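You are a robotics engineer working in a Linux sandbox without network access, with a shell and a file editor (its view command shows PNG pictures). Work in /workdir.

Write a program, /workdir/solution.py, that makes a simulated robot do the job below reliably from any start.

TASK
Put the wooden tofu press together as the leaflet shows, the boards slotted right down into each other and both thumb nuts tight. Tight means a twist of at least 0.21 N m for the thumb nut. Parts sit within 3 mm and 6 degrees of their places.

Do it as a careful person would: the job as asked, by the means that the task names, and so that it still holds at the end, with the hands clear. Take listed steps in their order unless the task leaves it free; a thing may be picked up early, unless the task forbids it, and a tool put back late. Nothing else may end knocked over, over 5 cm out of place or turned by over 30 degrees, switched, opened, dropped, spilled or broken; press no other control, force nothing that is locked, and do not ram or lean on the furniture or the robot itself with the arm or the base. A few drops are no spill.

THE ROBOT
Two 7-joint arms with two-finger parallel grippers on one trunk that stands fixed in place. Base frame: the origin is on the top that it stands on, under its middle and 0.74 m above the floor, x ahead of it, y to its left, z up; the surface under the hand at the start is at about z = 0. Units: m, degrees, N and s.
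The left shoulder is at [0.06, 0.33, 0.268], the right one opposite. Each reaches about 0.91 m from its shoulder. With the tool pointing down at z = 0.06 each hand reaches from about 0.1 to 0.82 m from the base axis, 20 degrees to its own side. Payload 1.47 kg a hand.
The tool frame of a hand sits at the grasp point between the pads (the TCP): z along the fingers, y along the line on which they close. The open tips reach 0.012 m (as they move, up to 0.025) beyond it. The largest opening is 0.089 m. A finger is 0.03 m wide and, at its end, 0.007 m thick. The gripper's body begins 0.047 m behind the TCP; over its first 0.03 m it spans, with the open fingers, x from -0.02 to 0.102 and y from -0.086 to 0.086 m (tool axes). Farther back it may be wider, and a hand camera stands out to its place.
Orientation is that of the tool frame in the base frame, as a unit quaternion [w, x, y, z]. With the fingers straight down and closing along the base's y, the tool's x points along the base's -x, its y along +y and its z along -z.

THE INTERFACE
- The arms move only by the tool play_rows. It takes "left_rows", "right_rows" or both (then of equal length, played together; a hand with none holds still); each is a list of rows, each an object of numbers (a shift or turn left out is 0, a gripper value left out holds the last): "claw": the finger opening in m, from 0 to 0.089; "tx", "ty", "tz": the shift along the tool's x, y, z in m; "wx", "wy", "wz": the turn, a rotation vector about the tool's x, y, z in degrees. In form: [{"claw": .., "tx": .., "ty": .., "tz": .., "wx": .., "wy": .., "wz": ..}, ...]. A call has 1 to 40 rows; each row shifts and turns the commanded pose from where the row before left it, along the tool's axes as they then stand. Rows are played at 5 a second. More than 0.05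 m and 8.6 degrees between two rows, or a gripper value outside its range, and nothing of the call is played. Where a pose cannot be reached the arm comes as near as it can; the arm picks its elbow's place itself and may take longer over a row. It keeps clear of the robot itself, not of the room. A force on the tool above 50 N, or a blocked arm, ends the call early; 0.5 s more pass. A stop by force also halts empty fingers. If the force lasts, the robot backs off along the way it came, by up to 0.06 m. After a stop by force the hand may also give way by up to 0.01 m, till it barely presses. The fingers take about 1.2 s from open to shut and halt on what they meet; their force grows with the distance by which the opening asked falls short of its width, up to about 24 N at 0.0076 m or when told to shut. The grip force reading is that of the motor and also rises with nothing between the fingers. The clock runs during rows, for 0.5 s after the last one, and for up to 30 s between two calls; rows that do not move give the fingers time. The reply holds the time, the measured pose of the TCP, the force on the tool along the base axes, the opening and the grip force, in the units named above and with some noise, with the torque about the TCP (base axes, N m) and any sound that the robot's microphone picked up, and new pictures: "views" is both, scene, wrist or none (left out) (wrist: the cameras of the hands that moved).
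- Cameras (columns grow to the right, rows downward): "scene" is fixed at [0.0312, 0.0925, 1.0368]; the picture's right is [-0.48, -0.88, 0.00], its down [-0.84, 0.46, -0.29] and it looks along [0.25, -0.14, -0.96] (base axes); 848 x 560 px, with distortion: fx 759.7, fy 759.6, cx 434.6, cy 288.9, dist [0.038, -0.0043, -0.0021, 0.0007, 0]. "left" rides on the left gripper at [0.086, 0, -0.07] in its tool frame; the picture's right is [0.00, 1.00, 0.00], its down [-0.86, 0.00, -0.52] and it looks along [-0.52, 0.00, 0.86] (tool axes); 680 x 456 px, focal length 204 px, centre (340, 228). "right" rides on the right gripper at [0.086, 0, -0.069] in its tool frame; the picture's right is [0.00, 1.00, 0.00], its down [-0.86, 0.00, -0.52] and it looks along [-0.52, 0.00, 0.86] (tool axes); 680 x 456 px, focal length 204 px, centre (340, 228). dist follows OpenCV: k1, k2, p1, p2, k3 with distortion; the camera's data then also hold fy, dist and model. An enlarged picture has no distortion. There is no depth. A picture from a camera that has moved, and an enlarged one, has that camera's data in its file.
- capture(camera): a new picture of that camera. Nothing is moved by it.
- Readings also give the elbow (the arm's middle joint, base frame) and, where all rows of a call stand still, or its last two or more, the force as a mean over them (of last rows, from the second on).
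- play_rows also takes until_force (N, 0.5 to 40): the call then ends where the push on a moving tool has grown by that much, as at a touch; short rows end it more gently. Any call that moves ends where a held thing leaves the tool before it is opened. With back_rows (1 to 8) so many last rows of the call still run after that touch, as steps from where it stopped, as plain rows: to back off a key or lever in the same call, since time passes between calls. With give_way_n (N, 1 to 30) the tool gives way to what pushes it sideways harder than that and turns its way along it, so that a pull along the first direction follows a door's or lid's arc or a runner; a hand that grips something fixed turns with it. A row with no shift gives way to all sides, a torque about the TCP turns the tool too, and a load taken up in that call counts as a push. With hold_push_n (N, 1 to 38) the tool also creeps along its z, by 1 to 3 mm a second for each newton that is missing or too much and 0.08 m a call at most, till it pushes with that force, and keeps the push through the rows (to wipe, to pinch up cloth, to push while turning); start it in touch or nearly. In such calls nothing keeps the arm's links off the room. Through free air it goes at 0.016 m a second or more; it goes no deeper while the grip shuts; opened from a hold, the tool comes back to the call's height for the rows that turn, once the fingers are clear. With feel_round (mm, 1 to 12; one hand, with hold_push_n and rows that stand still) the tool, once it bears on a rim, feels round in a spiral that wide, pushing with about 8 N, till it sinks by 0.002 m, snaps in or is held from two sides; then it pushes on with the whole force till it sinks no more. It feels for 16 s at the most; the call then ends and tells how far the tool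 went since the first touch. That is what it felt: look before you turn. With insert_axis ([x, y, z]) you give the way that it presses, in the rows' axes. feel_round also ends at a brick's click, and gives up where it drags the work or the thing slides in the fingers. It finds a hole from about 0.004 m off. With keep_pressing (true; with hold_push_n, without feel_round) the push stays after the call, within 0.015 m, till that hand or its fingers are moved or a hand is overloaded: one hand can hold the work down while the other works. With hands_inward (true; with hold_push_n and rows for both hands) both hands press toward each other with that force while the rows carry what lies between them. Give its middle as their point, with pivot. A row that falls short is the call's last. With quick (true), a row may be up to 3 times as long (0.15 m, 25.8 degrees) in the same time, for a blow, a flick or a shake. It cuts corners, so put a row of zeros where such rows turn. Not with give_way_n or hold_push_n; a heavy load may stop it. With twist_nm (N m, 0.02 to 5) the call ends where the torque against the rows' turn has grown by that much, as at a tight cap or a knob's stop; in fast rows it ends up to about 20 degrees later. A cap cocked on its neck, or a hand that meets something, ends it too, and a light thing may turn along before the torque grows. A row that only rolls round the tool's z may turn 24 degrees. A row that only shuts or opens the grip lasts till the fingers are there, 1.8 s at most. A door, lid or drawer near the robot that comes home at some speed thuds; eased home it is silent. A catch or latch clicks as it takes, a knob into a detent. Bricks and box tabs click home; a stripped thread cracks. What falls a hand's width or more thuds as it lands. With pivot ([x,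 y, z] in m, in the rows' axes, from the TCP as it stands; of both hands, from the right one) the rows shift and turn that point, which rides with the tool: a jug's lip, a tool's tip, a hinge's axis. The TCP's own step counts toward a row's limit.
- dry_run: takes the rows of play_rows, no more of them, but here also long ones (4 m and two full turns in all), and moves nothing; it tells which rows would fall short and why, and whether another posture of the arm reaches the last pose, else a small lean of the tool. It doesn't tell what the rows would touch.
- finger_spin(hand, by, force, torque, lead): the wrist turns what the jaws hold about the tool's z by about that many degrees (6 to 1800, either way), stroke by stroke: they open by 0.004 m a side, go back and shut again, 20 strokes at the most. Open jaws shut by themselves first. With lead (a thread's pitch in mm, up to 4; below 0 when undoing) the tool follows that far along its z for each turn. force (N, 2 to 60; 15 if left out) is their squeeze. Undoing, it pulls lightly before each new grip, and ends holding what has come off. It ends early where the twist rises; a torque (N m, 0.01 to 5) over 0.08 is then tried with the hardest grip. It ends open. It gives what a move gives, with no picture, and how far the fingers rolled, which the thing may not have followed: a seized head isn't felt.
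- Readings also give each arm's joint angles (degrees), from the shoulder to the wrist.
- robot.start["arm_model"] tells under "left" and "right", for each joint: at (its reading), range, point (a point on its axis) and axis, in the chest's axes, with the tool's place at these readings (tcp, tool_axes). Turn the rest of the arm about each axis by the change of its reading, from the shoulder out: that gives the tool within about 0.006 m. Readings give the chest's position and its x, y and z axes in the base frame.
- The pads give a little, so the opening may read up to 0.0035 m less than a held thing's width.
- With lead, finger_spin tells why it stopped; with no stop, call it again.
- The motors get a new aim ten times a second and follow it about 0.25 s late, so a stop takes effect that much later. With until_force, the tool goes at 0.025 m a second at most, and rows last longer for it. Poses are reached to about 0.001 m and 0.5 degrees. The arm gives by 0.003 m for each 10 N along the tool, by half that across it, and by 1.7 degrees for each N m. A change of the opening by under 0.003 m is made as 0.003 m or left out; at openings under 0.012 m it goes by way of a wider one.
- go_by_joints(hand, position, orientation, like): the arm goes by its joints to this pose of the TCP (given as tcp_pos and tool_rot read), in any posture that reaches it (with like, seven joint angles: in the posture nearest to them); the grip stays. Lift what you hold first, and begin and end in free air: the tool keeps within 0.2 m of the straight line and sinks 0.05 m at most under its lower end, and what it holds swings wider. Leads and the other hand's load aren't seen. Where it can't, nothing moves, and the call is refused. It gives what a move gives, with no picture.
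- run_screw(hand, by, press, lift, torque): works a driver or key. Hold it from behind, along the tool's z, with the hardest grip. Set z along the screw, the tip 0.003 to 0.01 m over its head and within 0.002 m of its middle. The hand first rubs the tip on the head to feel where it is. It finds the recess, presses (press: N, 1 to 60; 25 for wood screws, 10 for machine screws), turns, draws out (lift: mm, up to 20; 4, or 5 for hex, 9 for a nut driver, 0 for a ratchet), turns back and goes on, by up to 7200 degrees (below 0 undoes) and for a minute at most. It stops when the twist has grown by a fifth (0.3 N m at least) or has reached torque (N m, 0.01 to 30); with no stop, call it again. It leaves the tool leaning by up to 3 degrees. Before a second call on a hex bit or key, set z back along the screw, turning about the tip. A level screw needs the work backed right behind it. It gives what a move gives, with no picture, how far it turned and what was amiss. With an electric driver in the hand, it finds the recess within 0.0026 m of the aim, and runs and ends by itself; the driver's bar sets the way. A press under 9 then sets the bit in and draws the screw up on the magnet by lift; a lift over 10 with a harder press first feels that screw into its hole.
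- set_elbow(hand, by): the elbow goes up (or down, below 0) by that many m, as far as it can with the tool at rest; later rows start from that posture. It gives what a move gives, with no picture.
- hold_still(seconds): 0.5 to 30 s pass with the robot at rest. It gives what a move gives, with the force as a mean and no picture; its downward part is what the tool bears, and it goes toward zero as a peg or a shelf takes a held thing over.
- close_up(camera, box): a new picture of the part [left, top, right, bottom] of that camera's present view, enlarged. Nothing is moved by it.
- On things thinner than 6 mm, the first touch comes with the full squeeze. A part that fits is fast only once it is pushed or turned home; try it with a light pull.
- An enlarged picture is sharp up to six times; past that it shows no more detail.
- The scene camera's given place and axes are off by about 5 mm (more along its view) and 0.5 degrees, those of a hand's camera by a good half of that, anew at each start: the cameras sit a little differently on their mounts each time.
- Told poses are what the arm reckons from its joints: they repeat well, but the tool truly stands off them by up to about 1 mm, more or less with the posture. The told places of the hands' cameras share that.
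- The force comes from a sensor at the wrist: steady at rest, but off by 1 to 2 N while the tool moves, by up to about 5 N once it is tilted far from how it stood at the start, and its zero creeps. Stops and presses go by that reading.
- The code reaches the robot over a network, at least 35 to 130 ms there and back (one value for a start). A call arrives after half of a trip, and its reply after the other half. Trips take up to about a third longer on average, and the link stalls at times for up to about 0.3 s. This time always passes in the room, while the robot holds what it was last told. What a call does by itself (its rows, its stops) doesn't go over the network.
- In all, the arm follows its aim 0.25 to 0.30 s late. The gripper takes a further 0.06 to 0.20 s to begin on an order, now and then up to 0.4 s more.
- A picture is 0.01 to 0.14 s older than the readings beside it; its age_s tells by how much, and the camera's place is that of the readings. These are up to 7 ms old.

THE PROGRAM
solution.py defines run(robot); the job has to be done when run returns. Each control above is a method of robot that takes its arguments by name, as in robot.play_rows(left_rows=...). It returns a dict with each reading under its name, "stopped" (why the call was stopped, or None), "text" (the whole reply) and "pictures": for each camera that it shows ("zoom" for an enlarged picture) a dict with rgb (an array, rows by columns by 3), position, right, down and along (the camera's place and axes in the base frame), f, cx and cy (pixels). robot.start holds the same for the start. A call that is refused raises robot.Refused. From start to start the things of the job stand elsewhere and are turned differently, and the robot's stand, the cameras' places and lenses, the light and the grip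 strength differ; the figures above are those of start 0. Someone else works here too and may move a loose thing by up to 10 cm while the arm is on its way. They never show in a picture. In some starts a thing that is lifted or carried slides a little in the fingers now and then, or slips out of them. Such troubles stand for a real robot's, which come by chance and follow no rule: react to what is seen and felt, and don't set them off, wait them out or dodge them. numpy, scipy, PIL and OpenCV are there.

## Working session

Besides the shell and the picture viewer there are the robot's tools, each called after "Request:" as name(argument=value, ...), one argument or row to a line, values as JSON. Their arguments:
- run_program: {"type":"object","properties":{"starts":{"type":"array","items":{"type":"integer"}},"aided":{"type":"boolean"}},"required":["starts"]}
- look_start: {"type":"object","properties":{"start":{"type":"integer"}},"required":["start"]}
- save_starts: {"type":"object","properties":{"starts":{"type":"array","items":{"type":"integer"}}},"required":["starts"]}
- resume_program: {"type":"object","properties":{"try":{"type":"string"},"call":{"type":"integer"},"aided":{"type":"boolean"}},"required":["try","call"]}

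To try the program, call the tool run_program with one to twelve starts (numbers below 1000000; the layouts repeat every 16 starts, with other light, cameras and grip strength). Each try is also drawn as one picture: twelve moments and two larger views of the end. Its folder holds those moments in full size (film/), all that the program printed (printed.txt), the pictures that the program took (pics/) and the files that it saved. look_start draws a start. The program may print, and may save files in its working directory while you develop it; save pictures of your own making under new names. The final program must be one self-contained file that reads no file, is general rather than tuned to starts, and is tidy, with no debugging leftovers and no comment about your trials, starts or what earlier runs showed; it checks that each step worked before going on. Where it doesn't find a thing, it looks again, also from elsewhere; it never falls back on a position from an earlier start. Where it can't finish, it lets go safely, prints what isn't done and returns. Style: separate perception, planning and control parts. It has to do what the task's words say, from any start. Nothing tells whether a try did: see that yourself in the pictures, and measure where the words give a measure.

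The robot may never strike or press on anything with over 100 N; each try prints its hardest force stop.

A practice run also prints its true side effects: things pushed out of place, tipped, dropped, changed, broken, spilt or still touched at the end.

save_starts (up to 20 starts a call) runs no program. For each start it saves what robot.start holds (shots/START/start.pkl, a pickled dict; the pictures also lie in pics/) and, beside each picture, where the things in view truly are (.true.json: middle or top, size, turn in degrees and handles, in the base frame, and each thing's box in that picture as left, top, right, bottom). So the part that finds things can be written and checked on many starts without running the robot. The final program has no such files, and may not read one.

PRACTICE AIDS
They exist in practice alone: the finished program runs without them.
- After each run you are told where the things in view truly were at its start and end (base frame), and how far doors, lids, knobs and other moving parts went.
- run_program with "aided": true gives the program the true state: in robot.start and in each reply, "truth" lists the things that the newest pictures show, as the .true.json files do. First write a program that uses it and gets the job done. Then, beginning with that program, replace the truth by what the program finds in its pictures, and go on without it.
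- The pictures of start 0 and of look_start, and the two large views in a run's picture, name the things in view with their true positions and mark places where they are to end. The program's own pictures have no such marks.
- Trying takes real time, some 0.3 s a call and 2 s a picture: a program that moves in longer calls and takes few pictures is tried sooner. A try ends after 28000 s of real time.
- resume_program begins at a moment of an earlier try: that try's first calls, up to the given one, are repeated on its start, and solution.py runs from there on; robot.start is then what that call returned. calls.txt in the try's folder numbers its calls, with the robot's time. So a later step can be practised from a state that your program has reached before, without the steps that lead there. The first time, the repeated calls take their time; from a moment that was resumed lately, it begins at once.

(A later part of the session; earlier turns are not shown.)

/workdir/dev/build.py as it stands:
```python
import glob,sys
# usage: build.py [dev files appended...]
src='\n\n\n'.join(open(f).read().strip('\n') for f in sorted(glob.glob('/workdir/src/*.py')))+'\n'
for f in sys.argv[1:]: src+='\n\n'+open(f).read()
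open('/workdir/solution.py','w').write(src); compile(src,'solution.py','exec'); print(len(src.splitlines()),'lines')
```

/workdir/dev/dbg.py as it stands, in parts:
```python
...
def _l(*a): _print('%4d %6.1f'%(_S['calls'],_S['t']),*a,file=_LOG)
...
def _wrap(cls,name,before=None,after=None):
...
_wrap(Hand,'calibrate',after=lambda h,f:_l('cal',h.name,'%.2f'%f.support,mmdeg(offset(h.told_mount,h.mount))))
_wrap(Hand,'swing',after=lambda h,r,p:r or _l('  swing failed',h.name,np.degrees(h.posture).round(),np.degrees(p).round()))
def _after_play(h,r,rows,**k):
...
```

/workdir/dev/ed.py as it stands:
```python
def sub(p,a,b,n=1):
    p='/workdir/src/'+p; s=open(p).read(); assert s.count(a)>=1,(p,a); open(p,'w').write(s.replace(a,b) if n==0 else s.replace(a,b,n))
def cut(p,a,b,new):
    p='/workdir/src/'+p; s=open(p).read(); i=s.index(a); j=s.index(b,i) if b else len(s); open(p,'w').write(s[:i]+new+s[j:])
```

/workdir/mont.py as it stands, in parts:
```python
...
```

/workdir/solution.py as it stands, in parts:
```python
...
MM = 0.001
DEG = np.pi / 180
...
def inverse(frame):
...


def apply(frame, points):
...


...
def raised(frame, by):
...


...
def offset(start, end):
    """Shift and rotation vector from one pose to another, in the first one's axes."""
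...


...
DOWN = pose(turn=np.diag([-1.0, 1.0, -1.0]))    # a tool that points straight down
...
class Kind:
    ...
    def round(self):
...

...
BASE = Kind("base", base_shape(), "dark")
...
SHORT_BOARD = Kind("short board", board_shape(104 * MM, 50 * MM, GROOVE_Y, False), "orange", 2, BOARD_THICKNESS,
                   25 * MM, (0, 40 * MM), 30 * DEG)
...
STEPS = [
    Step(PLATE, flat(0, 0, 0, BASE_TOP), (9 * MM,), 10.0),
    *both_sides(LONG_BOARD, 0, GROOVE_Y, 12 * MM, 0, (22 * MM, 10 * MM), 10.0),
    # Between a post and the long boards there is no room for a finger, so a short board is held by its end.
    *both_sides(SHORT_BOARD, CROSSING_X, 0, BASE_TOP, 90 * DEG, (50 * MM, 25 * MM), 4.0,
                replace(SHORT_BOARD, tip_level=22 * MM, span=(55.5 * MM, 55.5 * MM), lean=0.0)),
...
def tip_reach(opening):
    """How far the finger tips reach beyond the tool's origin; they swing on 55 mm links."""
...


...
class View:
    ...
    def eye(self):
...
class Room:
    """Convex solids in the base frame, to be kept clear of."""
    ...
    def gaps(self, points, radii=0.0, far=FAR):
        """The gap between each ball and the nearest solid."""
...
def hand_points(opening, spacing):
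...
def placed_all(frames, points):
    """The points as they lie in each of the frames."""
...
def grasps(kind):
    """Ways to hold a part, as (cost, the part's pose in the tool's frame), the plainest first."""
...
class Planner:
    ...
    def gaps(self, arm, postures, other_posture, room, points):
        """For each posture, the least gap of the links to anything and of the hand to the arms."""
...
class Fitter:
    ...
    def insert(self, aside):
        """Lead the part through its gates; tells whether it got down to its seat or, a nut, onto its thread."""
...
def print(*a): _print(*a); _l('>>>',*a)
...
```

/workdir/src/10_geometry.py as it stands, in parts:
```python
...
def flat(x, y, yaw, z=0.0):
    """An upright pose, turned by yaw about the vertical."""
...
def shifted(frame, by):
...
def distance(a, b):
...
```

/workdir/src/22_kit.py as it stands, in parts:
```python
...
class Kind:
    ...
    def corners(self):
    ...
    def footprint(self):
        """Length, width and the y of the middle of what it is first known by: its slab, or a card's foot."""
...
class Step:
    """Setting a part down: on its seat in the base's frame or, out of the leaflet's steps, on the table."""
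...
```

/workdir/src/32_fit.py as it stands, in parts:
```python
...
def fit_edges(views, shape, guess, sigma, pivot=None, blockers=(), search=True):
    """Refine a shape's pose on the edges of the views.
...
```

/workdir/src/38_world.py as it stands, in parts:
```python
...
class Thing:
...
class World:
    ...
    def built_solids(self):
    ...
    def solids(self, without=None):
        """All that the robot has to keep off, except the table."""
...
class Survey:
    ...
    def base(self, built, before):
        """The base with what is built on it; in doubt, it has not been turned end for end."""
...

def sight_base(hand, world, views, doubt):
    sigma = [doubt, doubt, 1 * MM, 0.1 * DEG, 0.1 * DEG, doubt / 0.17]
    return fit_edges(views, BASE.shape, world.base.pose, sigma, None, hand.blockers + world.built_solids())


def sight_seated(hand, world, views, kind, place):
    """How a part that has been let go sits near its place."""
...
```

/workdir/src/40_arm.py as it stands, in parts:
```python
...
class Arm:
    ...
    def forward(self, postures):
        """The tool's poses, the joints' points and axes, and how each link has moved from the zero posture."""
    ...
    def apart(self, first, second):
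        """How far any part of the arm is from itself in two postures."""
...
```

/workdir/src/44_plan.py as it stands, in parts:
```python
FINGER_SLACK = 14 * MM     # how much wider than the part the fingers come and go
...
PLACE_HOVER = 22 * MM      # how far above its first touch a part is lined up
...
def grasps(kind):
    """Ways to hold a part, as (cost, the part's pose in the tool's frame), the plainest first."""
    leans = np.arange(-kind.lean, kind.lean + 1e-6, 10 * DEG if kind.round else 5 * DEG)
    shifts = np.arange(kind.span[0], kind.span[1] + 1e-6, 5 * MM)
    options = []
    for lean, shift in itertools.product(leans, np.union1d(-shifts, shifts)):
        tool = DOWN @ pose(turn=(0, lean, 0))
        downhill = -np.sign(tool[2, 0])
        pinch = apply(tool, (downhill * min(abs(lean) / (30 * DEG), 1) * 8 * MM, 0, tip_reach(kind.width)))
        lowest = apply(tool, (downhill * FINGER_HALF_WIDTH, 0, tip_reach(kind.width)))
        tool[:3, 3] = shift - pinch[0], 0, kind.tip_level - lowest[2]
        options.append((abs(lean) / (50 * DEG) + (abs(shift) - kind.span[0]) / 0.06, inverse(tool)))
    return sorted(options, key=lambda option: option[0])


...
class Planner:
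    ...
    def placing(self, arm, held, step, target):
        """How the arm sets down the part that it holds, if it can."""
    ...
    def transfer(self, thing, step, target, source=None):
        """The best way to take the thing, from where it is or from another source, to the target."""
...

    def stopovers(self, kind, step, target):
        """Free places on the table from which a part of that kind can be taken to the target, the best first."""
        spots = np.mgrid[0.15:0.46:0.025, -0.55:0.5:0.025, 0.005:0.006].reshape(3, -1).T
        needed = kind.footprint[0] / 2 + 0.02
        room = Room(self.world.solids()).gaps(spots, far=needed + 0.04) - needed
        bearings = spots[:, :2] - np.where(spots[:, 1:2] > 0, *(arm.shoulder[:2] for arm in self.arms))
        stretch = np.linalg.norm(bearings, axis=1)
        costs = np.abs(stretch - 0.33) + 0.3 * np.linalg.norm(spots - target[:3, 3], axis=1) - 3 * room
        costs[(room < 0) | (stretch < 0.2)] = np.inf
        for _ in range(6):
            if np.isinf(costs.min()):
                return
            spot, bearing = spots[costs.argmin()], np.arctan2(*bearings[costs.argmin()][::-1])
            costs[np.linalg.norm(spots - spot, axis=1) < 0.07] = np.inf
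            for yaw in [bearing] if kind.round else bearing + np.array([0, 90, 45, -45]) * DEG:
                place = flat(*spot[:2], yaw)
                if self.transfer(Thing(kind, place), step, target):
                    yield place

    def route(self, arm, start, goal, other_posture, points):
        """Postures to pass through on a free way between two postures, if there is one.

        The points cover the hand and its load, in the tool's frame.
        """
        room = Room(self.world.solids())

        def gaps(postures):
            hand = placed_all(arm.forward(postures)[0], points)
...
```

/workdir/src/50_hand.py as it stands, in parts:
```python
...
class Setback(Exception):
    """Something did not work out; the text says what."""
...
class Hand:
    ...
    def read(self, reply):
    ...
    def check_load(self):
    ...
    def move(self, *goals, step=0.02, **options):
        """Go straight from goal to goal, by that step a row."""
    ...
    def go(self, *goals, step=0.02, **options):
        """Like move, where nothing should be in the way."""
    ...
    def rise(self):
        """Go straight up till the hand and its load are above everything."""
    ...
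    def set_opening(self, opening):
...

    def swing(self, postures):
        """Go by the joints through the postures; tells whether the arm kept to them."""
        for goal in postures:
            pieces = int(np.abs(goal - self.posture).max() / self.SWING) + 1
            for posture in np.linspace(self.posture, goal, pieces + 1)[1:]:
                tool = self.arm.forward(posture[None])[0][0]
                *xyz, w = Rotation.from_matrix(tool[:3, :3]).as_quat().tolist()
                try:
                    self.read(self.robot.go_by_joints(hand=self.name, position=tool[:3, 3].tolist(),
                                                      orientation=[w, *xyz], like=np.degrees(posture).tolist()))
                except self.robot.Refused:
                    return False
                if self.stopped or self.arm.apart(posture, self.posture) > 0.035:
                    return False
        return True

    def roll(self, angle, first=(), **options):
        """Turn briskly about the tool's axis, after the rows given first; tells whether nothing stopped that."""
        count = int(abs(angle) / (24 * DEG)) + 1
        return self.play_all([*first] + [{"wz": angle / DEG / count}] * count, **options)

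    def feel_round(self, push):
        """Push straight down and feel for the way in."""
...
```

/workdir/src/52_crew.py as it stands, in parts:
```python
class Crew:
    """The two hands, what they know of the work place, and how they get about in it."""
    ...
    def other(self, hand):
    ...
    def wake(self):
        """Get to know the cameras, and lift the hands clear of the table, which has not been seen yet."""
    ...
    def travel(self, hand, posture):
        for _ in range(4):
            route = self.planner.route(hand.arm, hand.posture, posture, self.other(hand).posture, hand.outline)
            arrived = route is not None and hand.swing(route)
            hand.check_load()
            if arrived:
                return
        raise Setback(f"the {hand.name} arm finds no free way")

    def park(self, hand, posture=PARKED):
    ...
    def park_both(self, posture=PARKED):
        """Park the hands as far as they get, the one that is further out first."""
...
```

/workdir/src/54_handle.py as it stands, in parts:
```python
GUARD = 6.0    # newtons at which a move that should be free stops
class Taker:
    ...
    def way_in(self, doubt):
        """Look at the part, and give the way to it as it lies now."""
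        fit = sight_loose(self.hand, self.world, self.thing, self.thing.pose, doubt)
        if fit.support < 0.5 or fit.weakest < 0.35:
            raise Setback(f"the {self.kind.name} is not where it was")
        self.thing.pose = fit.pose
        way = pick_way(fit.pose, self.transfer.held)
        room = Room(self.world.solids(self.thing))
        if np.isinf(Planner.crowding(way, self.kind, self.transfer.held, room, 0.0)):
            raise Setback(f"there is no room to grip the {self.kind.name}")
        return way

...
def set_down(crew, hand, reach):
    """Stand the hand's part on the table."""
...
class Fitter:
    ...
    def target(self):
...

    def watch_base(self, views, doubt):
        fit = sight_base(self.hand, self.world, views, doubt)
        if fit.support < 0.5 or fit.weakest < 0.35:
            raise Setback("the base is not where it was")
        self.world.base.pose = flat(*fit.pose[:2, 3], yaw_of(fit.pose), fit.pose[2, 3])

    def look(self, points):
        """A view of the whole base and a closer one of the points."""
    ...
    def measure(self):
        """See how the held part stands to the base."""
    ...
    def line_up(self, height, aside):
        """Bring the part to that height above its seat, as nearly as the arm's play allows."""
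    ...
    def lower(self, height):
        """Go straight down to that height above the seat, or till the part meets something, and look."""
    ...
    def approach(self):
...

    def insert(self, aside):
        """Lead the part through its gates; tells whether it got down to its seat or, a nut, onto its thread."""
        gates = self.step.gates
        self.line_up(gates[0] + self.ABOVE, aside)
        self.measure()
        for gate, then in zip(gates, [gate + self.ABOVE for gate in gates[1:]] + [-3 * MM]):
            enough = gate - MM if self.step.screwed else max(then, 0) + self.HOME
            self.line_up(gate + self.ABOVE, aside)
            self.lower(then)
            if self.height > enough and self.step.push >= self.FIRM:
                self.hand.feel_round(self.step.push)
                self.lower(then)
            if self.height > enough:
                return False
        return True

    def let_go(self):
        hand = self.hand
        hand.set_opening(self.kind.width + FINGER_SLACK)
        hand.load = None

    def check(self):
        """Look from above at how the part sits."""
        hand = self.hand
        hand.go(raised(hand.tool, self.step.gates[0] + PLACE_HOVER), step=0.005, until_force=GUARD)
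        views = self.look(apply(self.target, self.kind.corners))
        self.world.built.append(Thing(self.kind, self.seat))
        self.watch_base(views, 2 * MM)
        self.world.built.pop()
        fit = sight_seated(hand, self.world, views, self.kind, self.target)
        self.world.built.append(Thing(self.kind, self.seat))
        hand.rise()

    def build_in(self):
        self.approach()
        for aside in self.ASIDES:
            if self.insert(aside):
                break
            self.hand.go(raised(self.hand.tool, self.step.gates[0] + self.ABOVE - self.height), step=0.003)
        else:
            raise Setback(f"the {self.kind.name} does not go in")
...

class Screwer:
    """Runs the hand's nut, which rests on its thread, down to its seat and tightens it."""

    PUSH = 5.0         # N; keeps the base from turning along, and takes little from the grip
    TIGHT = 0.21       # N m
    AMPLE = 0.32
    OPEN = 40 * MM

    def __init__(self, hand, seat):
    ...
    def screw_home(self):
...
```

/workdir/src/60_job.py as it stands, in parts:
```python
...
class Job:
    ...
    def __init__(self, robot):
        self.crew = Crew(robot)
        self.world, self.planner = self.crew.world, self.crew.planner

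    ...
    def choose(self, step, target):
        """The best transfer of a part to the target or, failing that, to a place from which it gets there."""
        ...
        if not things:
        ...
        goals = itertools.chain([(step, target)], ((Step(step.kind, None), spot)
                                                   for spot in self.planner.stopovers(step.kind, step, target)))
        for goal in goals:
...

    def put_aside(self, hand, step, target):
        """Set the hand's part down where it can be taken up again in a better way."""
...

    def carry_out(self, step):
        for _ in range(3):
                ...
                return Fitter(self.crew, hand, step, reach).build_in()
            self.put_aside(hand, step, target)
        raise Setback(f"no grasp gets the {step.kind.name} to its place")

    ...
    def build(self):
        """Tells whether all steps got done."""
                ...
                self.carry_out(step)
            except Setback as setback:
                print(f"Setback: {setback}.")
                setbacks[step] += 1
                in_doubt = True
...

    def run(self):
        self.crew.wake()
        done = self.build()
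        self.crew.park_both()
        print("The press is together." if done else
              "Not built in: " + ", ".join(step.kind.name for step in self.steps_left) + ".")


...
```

View /workdir/pics/a.png

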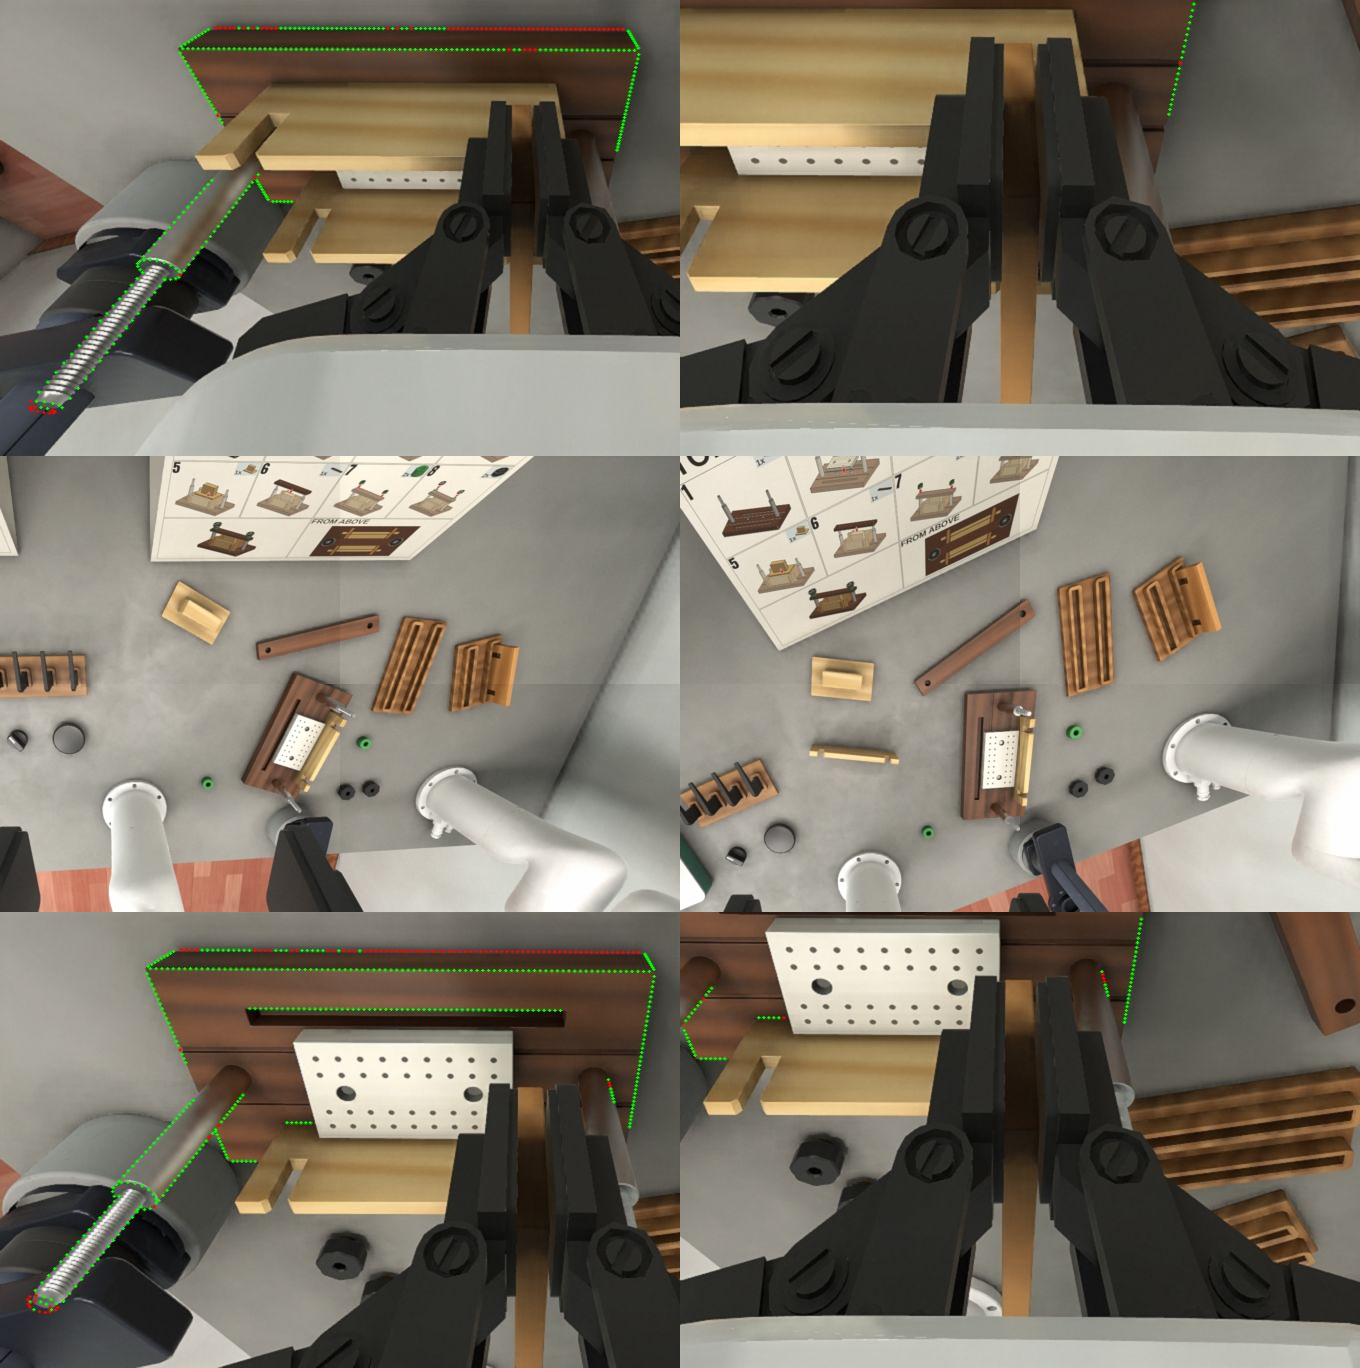

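```bash
cd /workdir && for s in 50 51; do grep -n -A9 'FIT buffer' runs/030_start$s/log.txt | cut -c1-150 | head -14; grep -E 'lowered -3|>>>' runs/030_start$s/log.txt | cut -c1-130 | head -20; done
```

```text
188: 306  485.0 -- FIT buffer
189- 308  487.0   see#130 base s0.90 w0.77 n158 [-0.49  0.39 -0.11  0.01  0.    0.07]
190- 311  489.0   see#131 held0.5 s0.87 w0.72 n110 [ 0.07 -0.01  0.09 -0.02  0.02  0.  ]
191- 311  489.0   see#132 held6.0 s0.87 w0.73 n110 [-0.18 -0.02  0.17 -0.02 -0.06 -0.  ]
192- 311  489.0   see#133 base s0.82 w0.30 n169 [ 1.41 -0.61 -0.1  -0.01  0.   -0.03]
193- 311  489.0 >>> Setback: the base is not where it was.
194- 324  494.4 SURVEY#134 True [('base', 210.0, -57.0, 90), ('buffer', -33.0, 232.0, 0), ('thumb n', 37.0, -96.0, -7), ('thumb n', 146.0, -224.0, -7)
195: 324  494.4 -- FIT buffer
196- 327  512.0   see#135 base s0.89 w0.75 n153 [ 0.32 -1.02  1.   -0.01  0.    0.11]
197- 330  514.0   see#136 held0.5 s0.87 w0.74 n110 [ 0.05 -0.    0.1  -0.02  0.02  0.  ]
198- 330  514.0   see#137 held6.0 s0.88 w0.75 n111 [-0.22 -0.01  0.21 -0.02 -0.06  0.  ]
199- 330  514.0   see#138 base s0.83 w0.34 n173 [ 1.22 -0.1   0.15 -0.01  0.    0.02]
200- 330  514.0 >>> Setback: the base is not where it was.
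201- 344  520.6 SURVEY#139 True [('base', 210.0, -57.0, 90), ('buffer', -31.0, 234.0, 0), ('thumb n', 38.0, -96.0, -6), ('thumb n', 146.0, -225.0, -9)
  52   81.4   lowered -3: [-0.62  0.49  0.09 -0.1  -0.03 -0.09] F [-1.3 -1.1  7.4] op 56.8
  91  152.0   lowered -3: [-0.33  0.19  0.1  -0.02 -0.12 -0.06] F [-2.  -2.4  8.3] op 8.0
 126  202.9   lowered -3: [-0.28 -0.39  0.25 -0.29  0.    0.12] F [-1.1 -0.2  4.8] op 8.0
 168  268.0   lowered -3: [ 0.22  0.12 -0.68 -0.08 -0.26 -0.02] F [ 0.  -0.4  0.6] op 8.0
 213  336.4   lowered -3: [-0.15  0.12 -0.23  0.29 -0.15  0.2 ] F [-0.3 -0.4  0.4] op 8.0
 247  390.3   lowered -3: [ 0.08 -0.65  0.19  0.04 -1.05  0.04] F [-0.2 -0.1  1. ] op 22.1
 289  453.2   lowered -3: [ 0.43  0.64 -0.48  0.06 -0.09 -0.27] F [-0.6 -0.3  0.6] op 28.1
 311  489.0 >>> Setback: the base is not where it was.
 330  514.0 >>> Setback: the base is not where it was.
 351  541.6 >>> Setback: the base is not where it was.
 372  569.0 >>> Setback: the base is not where it was.
 391  595.1 >>> Setback: the base is not where it was.
 412  623.5 >>> Setback: the base is not where it was.
 415  629.1 >>> Not built in: buffer, buffer, thumb nut, thumb nut.
200: 309  509.6 -- FIT buffer
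201- 312  513.2   see#134 base s0.90 w0.72 n172 [-0.66 -0.84  0.19 -0.    0.    0.07]
202- 315  515.3   see#135 held0.5 s0.90 w0.84 n139 [ 0.    0.02  0.03 -0.01  0.05 -0.  ]
203- 315  515.3   see#136 held6.0 s0.90 w0.83 n138 [ 0.02  0.    0.01 -0.01  0.04 -0.  ]
204- 315  515.3   see#137 base s0.82 w0.29 n185 [ 1.56  0.25 -0.07  0.    0.01  0.01]
205- 315  515.3 >>> Setback: the base is not where it was.
206- 328  520.8 SURVEY#138 True [('base', 272.0, 29.0, 100), ('buffer', 72.0, 16.0, 0), ('thumb n', 118.0, -142.0, 11), ('thumb n', 167.0, -233.0, -9)
207: 328  520.8 -- FIT buffer
208- 331  539.1   see#139 base s0.91 w0.75 n172 [-1.55 -1.49  1.19  0.    0.01  0.02]
209- 334  541.2   see#140 held0.5 s0.91 w0.86 n138 [ 0.09  0.05  0.04 -0.    0.08  0.  ]
210- 334  541.2   see#141 held6.0 s0.91 w0.87 n137 [ 0.02  0.02  0.1  -0.    0.08 -0.  ]
211- 334  541.2   see#142 base s0.81 w0.28 n183 [ 1.63 -0.18  0.37  0.01  0.01  0.05]
212- 334  541.2 >>> Setback: the base is not where it was.
213- 348  548.8 SURVEY#143 True [('base', 272.0, 28.0, 100), ('buffer', 72.0, 15.0, 0), ('thumb n', 166.0, -234.0, -12), ('thumb n', 117.0, -143.0, 11
  42   72.3 >>> Setback: the right arm finds no free way.
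  74  120.4   lowered -3: [-0.24  0.45  0.01  0.22  0.11 -0.18] F [-1.5 -1.3  8.6] op 56.9
 105  172.4   lowered -3: [ 0.02 -0.04 -0.07 -0.03 -0.31 -0.02] F [-1.1 -2.   4.5] op 7.9
 139  221.7   lowered -3: [ 0.26 -0.17  7.2  -0.21  0.26 -0.1 ] F [ 0.1 -0.7 -0.9] op 7.9
 143  241.1   lowered -3: [-0.09  0.29  0.14  0.01 -0.17 -0.21] F [-0.7 -5.9 15. ] op 7.9
 177  294.9   lowered -3: [ 0.16 -0.09 -0.56  0.11 -0.01 -0.04] F [-0.5 -0.4  0.3] op 7.9
 216  355.2   lowered -3: [ 0.02 -0.68 -0.02  0.04 -0.14 -0.32] F [-0.2 -0.1  0.2] op 7.9
 253  418.8   lowered -3: [ 0.23 -0.65  0.64 -0.03 -1.82  0.  ] F [ 0.3 -0.1  0.2] op 22.1
 289  475.0   lowered -3: [-0.81 -0.53 -0.37  0.12  0.08 -0.25] F [-1.5  2.   6.9] op 28.1
 315  515.3 >>> Setback: the base is not where it was.
 334  541.2 >>> Setback: the base is not where it was.
 355  571.3 >>> Setback: the base is not where it was.
 376  601.6 >>> Setback: the base is not where it was.
 395  629.1 >>> Setback: the base is not where it was.
 416  659.8 >>> Setback: the base is not where it was.
 419  665.5 >>> Not built in: buffer, buffer, thumb nut, thumb nut.
```

```bash
cd /workdir && python3 mont.py pics/a.png 1 1200 runs/030_start50/d/133_base.jpg runs/030_start51/d/137_base.jpg; grep -B12 -A3 'no free way' runs/030_start51/log.txt | cut -c1-220
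```

```text
  21   16.1 SURVEY#1 True [('base', 273.0, 27.0, 100), ('long bo', 366.0, -185.0, 11), ('long bo', 358.0, -144.0, 11), ('short b', 317.0, -318.0, 4), ('short b', 315.0, -276.0, 4), ('plunger', 348.0, 268.0, 160), ('press
  21   16.1 == TAKE drain plate right cost 1.3 [ 69.14 205.02   0.03] grasp [30.54 -5.  ]
  27   47.2   see#2 loose s0.87 w0.85 n165 [ 1.27 -1.18  0.83  0.    0.    0.17]
  30   52.5   see#3 loose s0.78 w0.77 n148 [-0.36 -0.1  -0.08  0.    0.   -0.01]
  32   55.5   gripped 56.9 27.6 [ 0.26  0.   -0.8   0.    0.    0.  ]
  35   60.0   see#4 held0.5 s0.92 w0.87 n145 [-0.32 -0.07 -0.14  0.02 -0.25  0.02]
  35   60.0   see#5 held6.0 s0.91 w0.81 n143 [-0.48 -0.08 -0.01  0.07 -0.41  0.01]
  35   60.0 -- FIT drain plate
  39   67.7   swing failed right [ 82.  -2. -18. 122.  -4.  64. -35.] [[ 52.  -2.  11. 122.  -3.  64. -36.]]
  40   69.2   swing failed right [ 82.  -2. -18. 122.  -4.  64. -35.] [[ 52.  -2.  11. 122.  -3.  64. -36.]]
  41   70.8   swing failed right [ 82.  -2. -18. 122.  -4.  64. -35.] [[ 52.  -2.  11. 122.  -3.  64. -36.]]
  42   72.3   swing failed right [ 82.  -2. -18. 122.  -4.  64. -35.] [[ 52.  -2.  11. 122.  -3.  64. -36.]]
  42   72.3 >>> Setback: the right arm finds no free way.
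  54   76.5 SURVEY#6 True [('base', 272.0, 27.0, 100), ('long bo', 366.0, -186.0, 11), ('long bo', 358.0, -144.0, 11), ('short b', 317.0, -318.0, 4), ('short b', 314.0, -277.0, 4), ('plunger', 348.0, 269.0, 160), ('press
  54   76.5 -- FIT drain plate
  57   95.0   see#7 base s0.92 w0.89 n604 [ 0.19 -1.49  1.01  0.01  0.01  0.01]
```

View /workdir/pics/a.png

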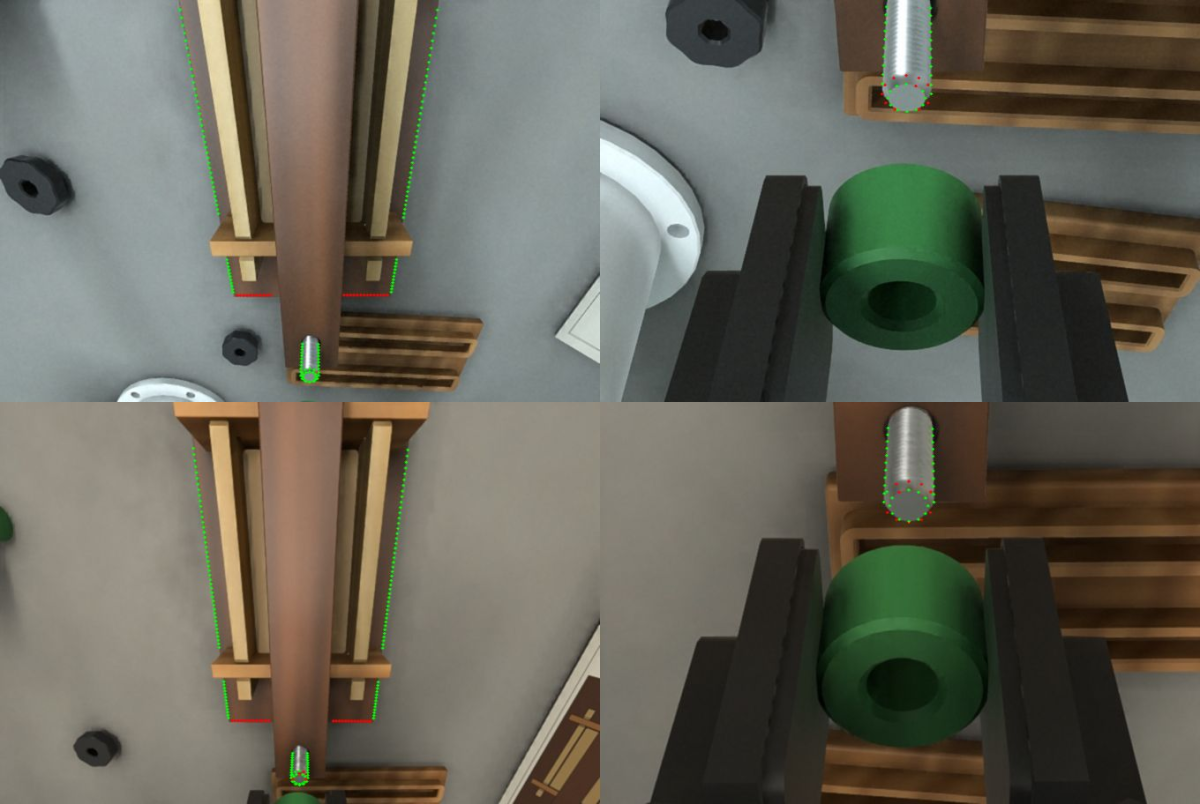

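```bash
cd /workdir && cat dev/W.py dev/plan_test.py | head -80; cat > dev/t.py <<'E'
import sys; sys.path.insert(0,'/workdir')
from solution import *
import solution as S
built=[(s.kind.shape,s.seat) for s in STEPS[:3]]
room=Room([(BASE.shape,np.eye(4))]+built)
step=STEPS[3]
for tip in (35,32,28,25):
  for end in (0,10,20):
    k=replace(SHORT_BOARD,tip_level=tip*MM,span=(0,40*MM),lean=40*DEG)
    out=[]
    for c,held in grasps(k):
        tool=raised(step.seat,end*MM)@inverse(held)
        t=inverse(held); lean=offset(DOWN,t)[4]/DEG
        if lean<0: continue
        pts=hand_points(0.008+0.010,3*MM); pts=pts[pts[:,2]>-0.135]
        g=room.gaps(placed_all([tool,raised(tool,0.02),raised(tool,0.04)],pts),far=0.02).min()
        pinch=apply(t,(0,0,tip_reach(0.008)))
        if g>1.5*MM: out.append((round(lean),round(pinch[0]/MM),round(g/MM,1)))
    print('tip',tip,'end',end,out[:14])
E
python3 dev/build.py; OMP_NUM_THREADS=1 python3 dev/t.py
```

```text
# dev: a World from the truth
def world_from(things):
    w=World(None,Shape()); seen=set()
    kinds={'drain plate':PLATE,'long side board':LONG_BOARD,'short end board':SHORT_BOARD,'wooden plunger':PLUNGER,'press bar':BAR,'rubber buffer':BUFFER,'thumb nut':NUT}
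    for t in things:
        key=(t['name'],tuple(t['centre']))
        if key in seen: continue
        seen.add(key); T=flat(t['centre'][0],t['centre'][1],t['yaw']*DEG,t['foot_top_z'][0])
        if t['name']=='tofu press base': w.base=Thing(BASE,T)
        elif t['name'] in kinds: w.loose.append(Thing(kinds[t['name']],T))
        elif t['name']=='leaflet': w.standing.append(Thing(LEAFLET,T))
        elif 'board rack' not in t['name']:
            s=np.array(t['size']); w.clutter.block(-s/2*(1,1,0),s*(.5,.5,1),T)
    for k,r in RACKS.items():
        b=[t.pose for t in w.loose if t.kind is k]
        if b: w.standing.append(Thing(r,pose(np.mean([p[:3,3] for p in b],0)*(1,1,0),b[0][:3,:3])))
    ys=[t.pose[1,3] for t in w.loose+w.standing]; w.walls=walls_shape(max(.55,max(ys)+.2),min(-.48,min(ys)-.2))
    return w
exec(open('dev/S.py').read())
for i in map(int,sys.argv[1:]):
    s=pickle.load(open(f'shots/{i}/start.pkl','rb')); w=world_from(full_truth(i)); chest=pose(s['chest position']); T0=time.time()
    if i!=11:
        wide,til=scan(i); w2=World(w.walls,Shape()); Survey(wide,til).update(w2,[st.kind for st in STEPS])
        err=[min([distance(t.pose,u.pose) for u in [w2.base]+w2.loose+w2.standing if u.kind is t.kind]+[9]) for t in [w.base]+w.loose+w.standing]
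        print(i,'survey worst %.0f mm, clutter %d, %.0fs'%(max(err)*1e3,len(w2.clutter.corners),time.time()-T0),end=' '); w=w2
    arms=[Arm(s['arm_model'][h],chest) for h in('left','right')]; P=Planner(arms,w); out=[]
    for st in STEPS:
        c=[t for t in w.loose if t.kind is st.kind]; tg=w.base.pose@st.seat; t0=time.time(); o=''
        tr=cheapest(P.transfer(t,st,tg) for t in c)
        if not tr:
            tr=next(filter(None,(cheapest(P.transfer(t,Step(st.kind,None),spot) for t in c) for spot in P.stopovers(st.kind,st,tg))),None); o='RELAY '
        if tr:
            w.loose.remove(tr.thing)
            pts=np.r_[hand_points(st.kind.width,.018),apply(tr.held,st.kind.shape.skin(.012))]
            r1=P.route(tr.arm,PARKED,tr.pick.posture,PARKED,hand_points(st.kind.width+.014,.018))
            r2=[0] if o else P.route(tr.arm,tr.pick.posture,P.placing(tr.arm,tr.held,st,tg).posture,PARKED,pts)
            if o or not r1 or not r2 or tr.cost>2.5 or time.time()-t0>10: out.append(o+'%s %s c%.1f r%s%s %.0fs'%(st.kind.name[:5],'L' if tr.arm.side>0 else 'R',tr.cost,len(r1) if r1 else 'X',len(r2) if r2 else 'X',time.time()-t0))
        else: out.append('%s NONE %s %.0fs'%(st.kind.name[:5],c[0].pose[:2,3],time.time()-t0)); w.loose.remove(c[0])
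        w.built.append(Thing(st.kind,st.seat))
    print(' | '.join(out),'total %.0fs'%(time.time()-T0),flush=True)
1996 lines
tip 35 end 0 [(35, 3, np.float64(1.9))]
tip 35 end 10 [(20, 10, np.float64(2.2)), (25, 9, np.float64(3.1)), (30, 3, np.float64(1.8)), (30, 8, np.float64(3.3)), (35, 3, np.float64(3.0)), (40, -1, np.float64(2.6)), (35, 8, np.float64(3.5)), (40, 4, np.float64(3.7)), (40, 9, np.float64(3.2))]
tip 35 end 20 [(0, -20, np.float64(3.0)), (0, 20, np.float64(3.0)), (0, -25, np.float64(4.8)), (0, 25, np.float64(4.8)), (5, 19, np.float64(4.4)), (10, 12, np.float64(1.6)), (0, -30, np.float64(4.8)), (0, 30, np.float64(4.8)), (5, -26, np.float64(4.6)), (5, 24, np.float64(4.8)), (10, 17, np.float64(4.5)), (15, 11, np.float64(3.3)), (0, -35, np.float64(4.8)), (0, 35, np.float64(4.8))]
tip 32 end 0 []
tip 32 end 10 [(20, 10, np.float64(2.0)), (25, 9, np.float64(2.6)), (30, 8, np.float64(2.8)), (35, 3, np.float64(1.9)), (35, 8, np.float64(2.2)), (40, 4, np.float64(3.3)), (40, 9, np.float64(1.7))]
tip 32 end 20 [(0, -20, np.float64(1.8)), (0, 20, np.float64(1.8)), (0, -25, np.float64(1.8)), (0, 25, np.float64(1.8)), (5, 19, np.float64(1.8)), (10, 12, np.float64(1.6)), (0, -30, np.float64(1.8)), (0, 30, np.float64(1.8)), (5, -26, np.float64(3.2)), (5, 24, np.float64(1.8)), (10, 17, np.float64(1.8)), (15, 11, np.float64(3.3)), (0, -35, np.float64(1.8)), (0, 35, np.float64(1.8))]
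tip 28 end 0 []
tip 28 end 10 [(35, 3, np.float64(1.9)), (40, 4, np.float64(2.5))]
tip 28 end 20 [(15, 11, np.float64(2.2)), (20, 10, np.float64(2.5)), (25, 4, np.float64(2.0)), (25, 9, np.float64(3.3)), (30, 3, np.float64(3.3)), (30, 8, np.float64(4.0)), (35, 3, np.float64(3.5)), (40, -1, np.float64(3.2)), (30, 13, np.float64(1.8)), (35, 8, np.float64(4.1)), (40, 4, np.float64(4.1)), (35, 13, np.float64(1.8)), (40, 9, np.float64(4.6)), (20, 35, np.float64(1.6))]
tip 25 end 0 []
tip 25 end 10 [(35, 3, np.float64(1.9))]
tip 25 end 20 [(20, 10, np.float64(2.2)), (25, 9, np.float64(3.1)), (30, 3, np.float64(1.8)), (30, 8, np.float64(3.3)), (35, 3, np.float64(3.0)), (40, -1, np.float64(2.6)), (35, 8, np.float64(3.5)), (40, 4, np.float64(3.7)), (40, 9, np.float64(3.2))]
```

```bash
cd /workdir && cat > dev/t.py <<'E'
exec(open('/workdir/dev/ed.py').read())
# grasps: parts should lie under the camera
sub('44_plan.py','''        options.append((abs(lean) / (50 * DEG) + (abs(shift) - kind.span[0]) / 0.06, inverse(tool)))''',
'''        unseen = shift < -kind.footprint[0] / 2    # all of the part lies behind the fingers, as the camera sees it
        options.append((abs(lean) / (50 * DEG) + (abs(shift) - kind.span[0]) / 0.06 + 3 * unseen, inverse(tool)))''')
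cut('44_plan.py','    def stopovers(','    def route(','''    def free_places(self, kind, target):
        """Free places on the table for a part of that kind, the handiest for the target first."""
        spots = np.mgrid[0.15:0.46:0.025, -0.55:0.5:0.025, 0.005:0.006].reshape(3, -1).T
        needed = kind.footprint[0] / 2 + 0.02
        room = Room(self.world.solids()).gaps(spots, far=needed + 0.04) - needed
        bearings = spots[:, :2] - np.where(spots[:, 1:2] > 0, *(arm.shoulder[:2] for arm in self.arms))
        stretch = np.linalg.norm(bearings, axis=1)
        costs = np.abs(stretch - 0.33) + 0.3 * np.linalg.norm(spots - target[:3, 3], axis=1) - 3 * room
        costs[(room < 0) | (stretch < 0.2)] = np.inf
        for _ in range(6):
            if np.isinf(costs.min()):
                return
            spot, bearing = spots[costs.argmin()], np.arctan2(*bearings[costs.argmin()][::-1])
            costs[np.linalg.norm(spots - spot, axis=1) < 0.07] = np.inf
            for yaw in [bearing] if kind.round else bearing + np.array([0, 90, 45, -45]) * DEG:
                yield flat(*spot[:2], yaw)

    def stopovers(self, step, target):
        """The free places from which the step's part can be taken to the target."""
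        return (place for place in self.free_places(step.kind, target)
                if self.transfer(Thing(step.kind, place), step, target))

''')
sub('52_crew.py','''        for _ in range(4):
            route = self.planner.route(hand.arm, hand.posture, posture, self.other(hand).posture, hand.outline)
            arrived = route is not None and hand.swing(route)
            hand.check_load()
            if arrived:
                return
''','''        """Go to the posture; if the arm insists on a slightly different one for the same pose, that will do."""
        goal = hand.arm.forward(posture[None])[0][0]
        for leeway in (0.035, 0.05, 0.07, 0.09):
            route = self.planner.route(hand.arm, hand.posture, posture, self.other(hand).posture, hand.outline)
            hand.swing(route or [])
            hand.check_load()
            if distance(hand.tool, goal) < 0.012 and hand.arm.apart(hand.posture, posture) < leeway:
                return
''')
cut('50_hand.py','    def swing(','    def roll(','''    def swing(self, postures):
        """Go by the joints through the postures, as long as the arm keeps to them."""
        for goal in postures:
            pieces = int(np.abs(goal - self.posture).max() / self.SWING) + 1
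            for posture in np.linspace(self.posture, goal, pieces + 1)[1:]:
                tool = self.arm.forward(posture[None])[0][0]
                *xyz, w = Rotation.from_matrix(tool[:3, :3]).as_quat().tolist()
                try:
                    self.read(self.robot.go_by_joints(hand=self.name, position=tool[:3, 3].tolist(),
                                                      orientation=[w, *xyz], like=np.degrees(posture).tolist()))
                except self.robot.Refused:
                    return
                if self.stopped or self.arm.apart(posture, self.posture) > 0.035:
                    return

''')
sub('54_handle.py','''        if fit.support < 0.5 or fit.weakest < 0.35:
            raise Setback("the base''','''        if fit.support < 0.45 or fit.weakest < 0.15:
            raise Setback("the base''')
cut('54_handle.py','    def insert(','class Screwer','''    def insert(self, aside):
        """Lead the part through its gates; tells whether it has entered the last or, a nut, sits on its thread."""
        gates = self.step.gates
        self.line_up(gates[0] + self.ABOVE, aside)
        self.measure()
        for gate, then in zip(gates, [gate + self.ABOVE for gate in gates[1:]] + [-3 * MM]):
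            enough = gate - MM if self.step.screwed else max(then, 0) + self.HOME
            self.line_up(gate + self.ABOVE, aside)
            self.lower(then)
            if self.height > enough and self.step.push >= self.FIRM:
                self.hand.feel_round(self.step.push)
                self.lower(then)
            if self.height > enough:
                break
        # A board that is wedged in another's slot would take that along if it were drawn out again.
        return self.height < (gates[-1] - 0.5 * MM if self.kind is SHORT_BOARD else enough) and gate == gates[-1]

    def let_go(self):
        hand = self.hand
        hand.set_opening(self.kind.width + FINGER_SLACK)
        hand.load = None
        hand.go(raised(hand.tool, self.step.gates[0] + PLACE_HOVER), step=0.005, until_force=GUARD)

    def press_home(self):
        """Press on the part's top with the finger tips, on either side of its middle in turn."""
        hand, top = self.hand, self.kind.corners[:, 2].max()
        hand.set_opening(0.0)
        points = apply(hand.tool, hand_points(0.0, 3 * MM))
        tips = shifted(hand.tool, -points[points[:, 2] < points[:, 2].min() + MM].mean(0))
        for x in np.array([-1, 1, -1, 1]) * 23 * MM:
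            home = shifted(tips, apply(self.target, (x, 0, top)))
            above = raised(home, self.step.gates[-1] + 10 * MM)
            hand.go(above, step=0.01, until_force=GUARD)
            hand.move(raised(home, -4 * MM), step=0.002, until_force=12)
            sunk = hand.tool[2, 3] < home[2, 3] + self.HOME
            hand.go(above, step=0.01)
            if sunk and x > 0:
                break

    def sits_right(self):
        """Look at how the part sits."""
        views = self.look(apply(self.target, self.kind.corners))
        self.watch_base(views, 2 * MM, [(self.kind.shape, self.target)])
        fit = sight_seated(self.hand, self.world, views, self.kind, self.target)
        miss = apply(fit.pose, self.kind.corners) - apply(self.target, self.kind.corners)
        return fit.support > 0.5 and miss[:, 2].max() < 3 * MM

    def build_in(self):
        self.approach()
        for aside in self.ASIDES:
            if self.insert(aside):
                break
            self.hand.go(raised(self.hand.tool, self.step.gates[0] + self.ABOVE - self.height), step=0.003)
        else:
            raise Setback(f"the {self.kind.name} does not go in")
        home = self.height < self.HOME
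        if self.step.screwed:
            Screwer(self.hand, self.target).screw_home()
        self.let_go()
        if not self.kind.round and not (home and self.sits_right()):
            self.press_home()
            home = False
        if (self.kind.round or not home) and not self.sits_right():
            raise Setback(f"the {self.kind.name} does not sit right")
        self.world.built.append(Thing(self.kind, self.seat))
        self.hand.rise()


''')
sub('54_handle.py','''    def watch_base(self, views, doubt):
        fit = sight_base(self.hand, self.world, views, doubt)''','''    def watch_base(self, views, doubt, blockers=()):
        fit = sight_base(self.hand, self.world, views, blockers, doubt)''')
sub('38_world.py','''def sight_base(hand, world, views, doubt):''','''def sight_base(hand, world, views, blockers, doubt):''')
sub('38_world.py','''    return fit_edges(views, BASE.shape, world.base.pose, sigma, None, hand.blockers + world.built_solids())''',
'''    return fit_edges(views, BASE.shape, world.base.pose, sigma, None,
                     [*blockers, *hand.blockers, *world.built_solids()])''')
sub('60_job.py','self.planner.stopovers(step.kind, step, target)','self.planner.stopovers(step, target)',0)
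E
python3 dev/t.py && sed -i 's/P.stopovers(st.kind,st,tg)/P.stopovers(st,tg)/' dev/plan_test.py && sed -i "s/out.append(o+'%s %s c%.1f r%s%s %.0fs'%(st.kind.name\[:5\],/out.append(o+'%s%s %s c%.1f r%s%s %.0fs'%(st.kind.name[:5],'-' if inverse(tr.held)[0,3]<-.05 else '',/" dev/plan_test.py && python3 dev/build.py && export OMP_NUM_THREADS=1 && (timeout 570 python3 dev/plan_test.py 0 1 2 3 4 5 6 7 > /tmp/a.txt 2>&1 & timeout 570 python3 dev/plan_test.py 8 9 10 11 12 13 14 15 > /tmp/b.txt 2>&1; wait); cat /tmp/a.txt /tmp/b.txt | sed 's/survey worst.*clutter [0-9]*, [0-9]*s//'
```

```text
2023 lines
0  short R c3.3 r11 1s total 29s
1  short R c3.5 r21 1s | short L c2.5 r11 0s total 30s
2  long  R c1.4 r11 11s | short R c3.6 r11 1s total 43s
3  short L c3.5 r11 1s total 32s
4  short R c5.1 r13 3s | RELAY short R c0.9 r11 9s total 49s
5  short R c3.3 r11 1s total 36s
6  short R c3.4 r11 1s total 32s
7  short R c3.4 r21 1s total 30s
8  long  R c1.5 r11 11s | short R c3.4 r21 1s | RELAY thumb L c0.8 r11 2s total 43s
9  short R c3.6 r11 1s | RELAY thumb R c0.9 r11 7s | RELAY thumb R c1.4 r11 7s total 53s
10  RELAY drain L c3.7 r11 21s | short L c3.4 r11 1s total 54s
long  R c1.4 r11 12s | short R c3.8 r11 1s | short- R c5.6 r21 1s total 24s
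12  short R c3.3 r11 1s total 34s
13  short R c3.6 r21 1s total 37s
14  short R c3.3 r11 1s | RELAY thumb L c1.4 r11 8s total 36s
15  short R c3.4 r11 1s | RELAY thumb R c0.7 r11 2s total 43s
```

```bash
cd /workdir && cat > dev/t.py <<'E'
exec(open('/workdir/dev/ed.py').read())
cut('60_job.py','    def put_aside(','    def carry_out(','''    def put_aside(self, hand, places):
        """Set the hand's part down at the first of the places that it gets to."""
        kind = hand.load.kind
        for place in places:
            reach = self.planner.placing(hand.arm, hand.load.pose, Step(kind, None), place)
            if reach:
                return set_down(self.crew, hand, reach)
        raise Setback(f"there is no place to set the {kind.name} down")

''')
sub('60_job.py','self.put_aside(hand, step, target)','self.put_aside(hand, self.planner.stopovers(step, target))')
sub('60_job.py','''            except Setback as setback:
                print(f"Setback: {setback}.")
                setbacks''','''            except self.failures as setback:
                print(f"Setback: {setback}.")
                setbacks''')
sub('60_job.py','''        self.crew = Crew(robot)
''','''        self.crew, self.failures = Crew(robot), (Setback, robot.Refused)
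''')
sub('60_job.py','''    def run(self):
        self.crew.wake()
        done = self.build()
        self.crew.park_both()
''','''    def clear_hands(self):
        """Set down what is still held, and park."""
        for _ in range(3):
            hand = self.crew.carrier
            try:
                if hand:
                    hand.rise()
                    self.put_aside(hand, self.planner.free_places(hand.load.kind, hand.part))
            except self.failures as setback:
                print(f"Setback: {setback}.")
        self.crew.park_both()

    def run(self):
        self.crew.wake()
        done = self.build()
        self.clear_hands()
''')
p='/workdir/dev/dbg.py'; s=open(p).read()
s=s.replace("""_wrap(Hand,'swing',after=lambda h,r,p:r or _l(""","""_wrap(Fitter,'press_home',after=lambda f,r:_l('  PRESSED'))
_wrap(Hand,'swing',after=lambda h,r,p:not len(p) or h.arm.apart(h.posture,p[-1])<.035 or _l(""")
open(p,'w').write(s)
E
python3 dev/t.py; python3 dev/build.py dev/dbg.py
```

```text
2116 lines
```

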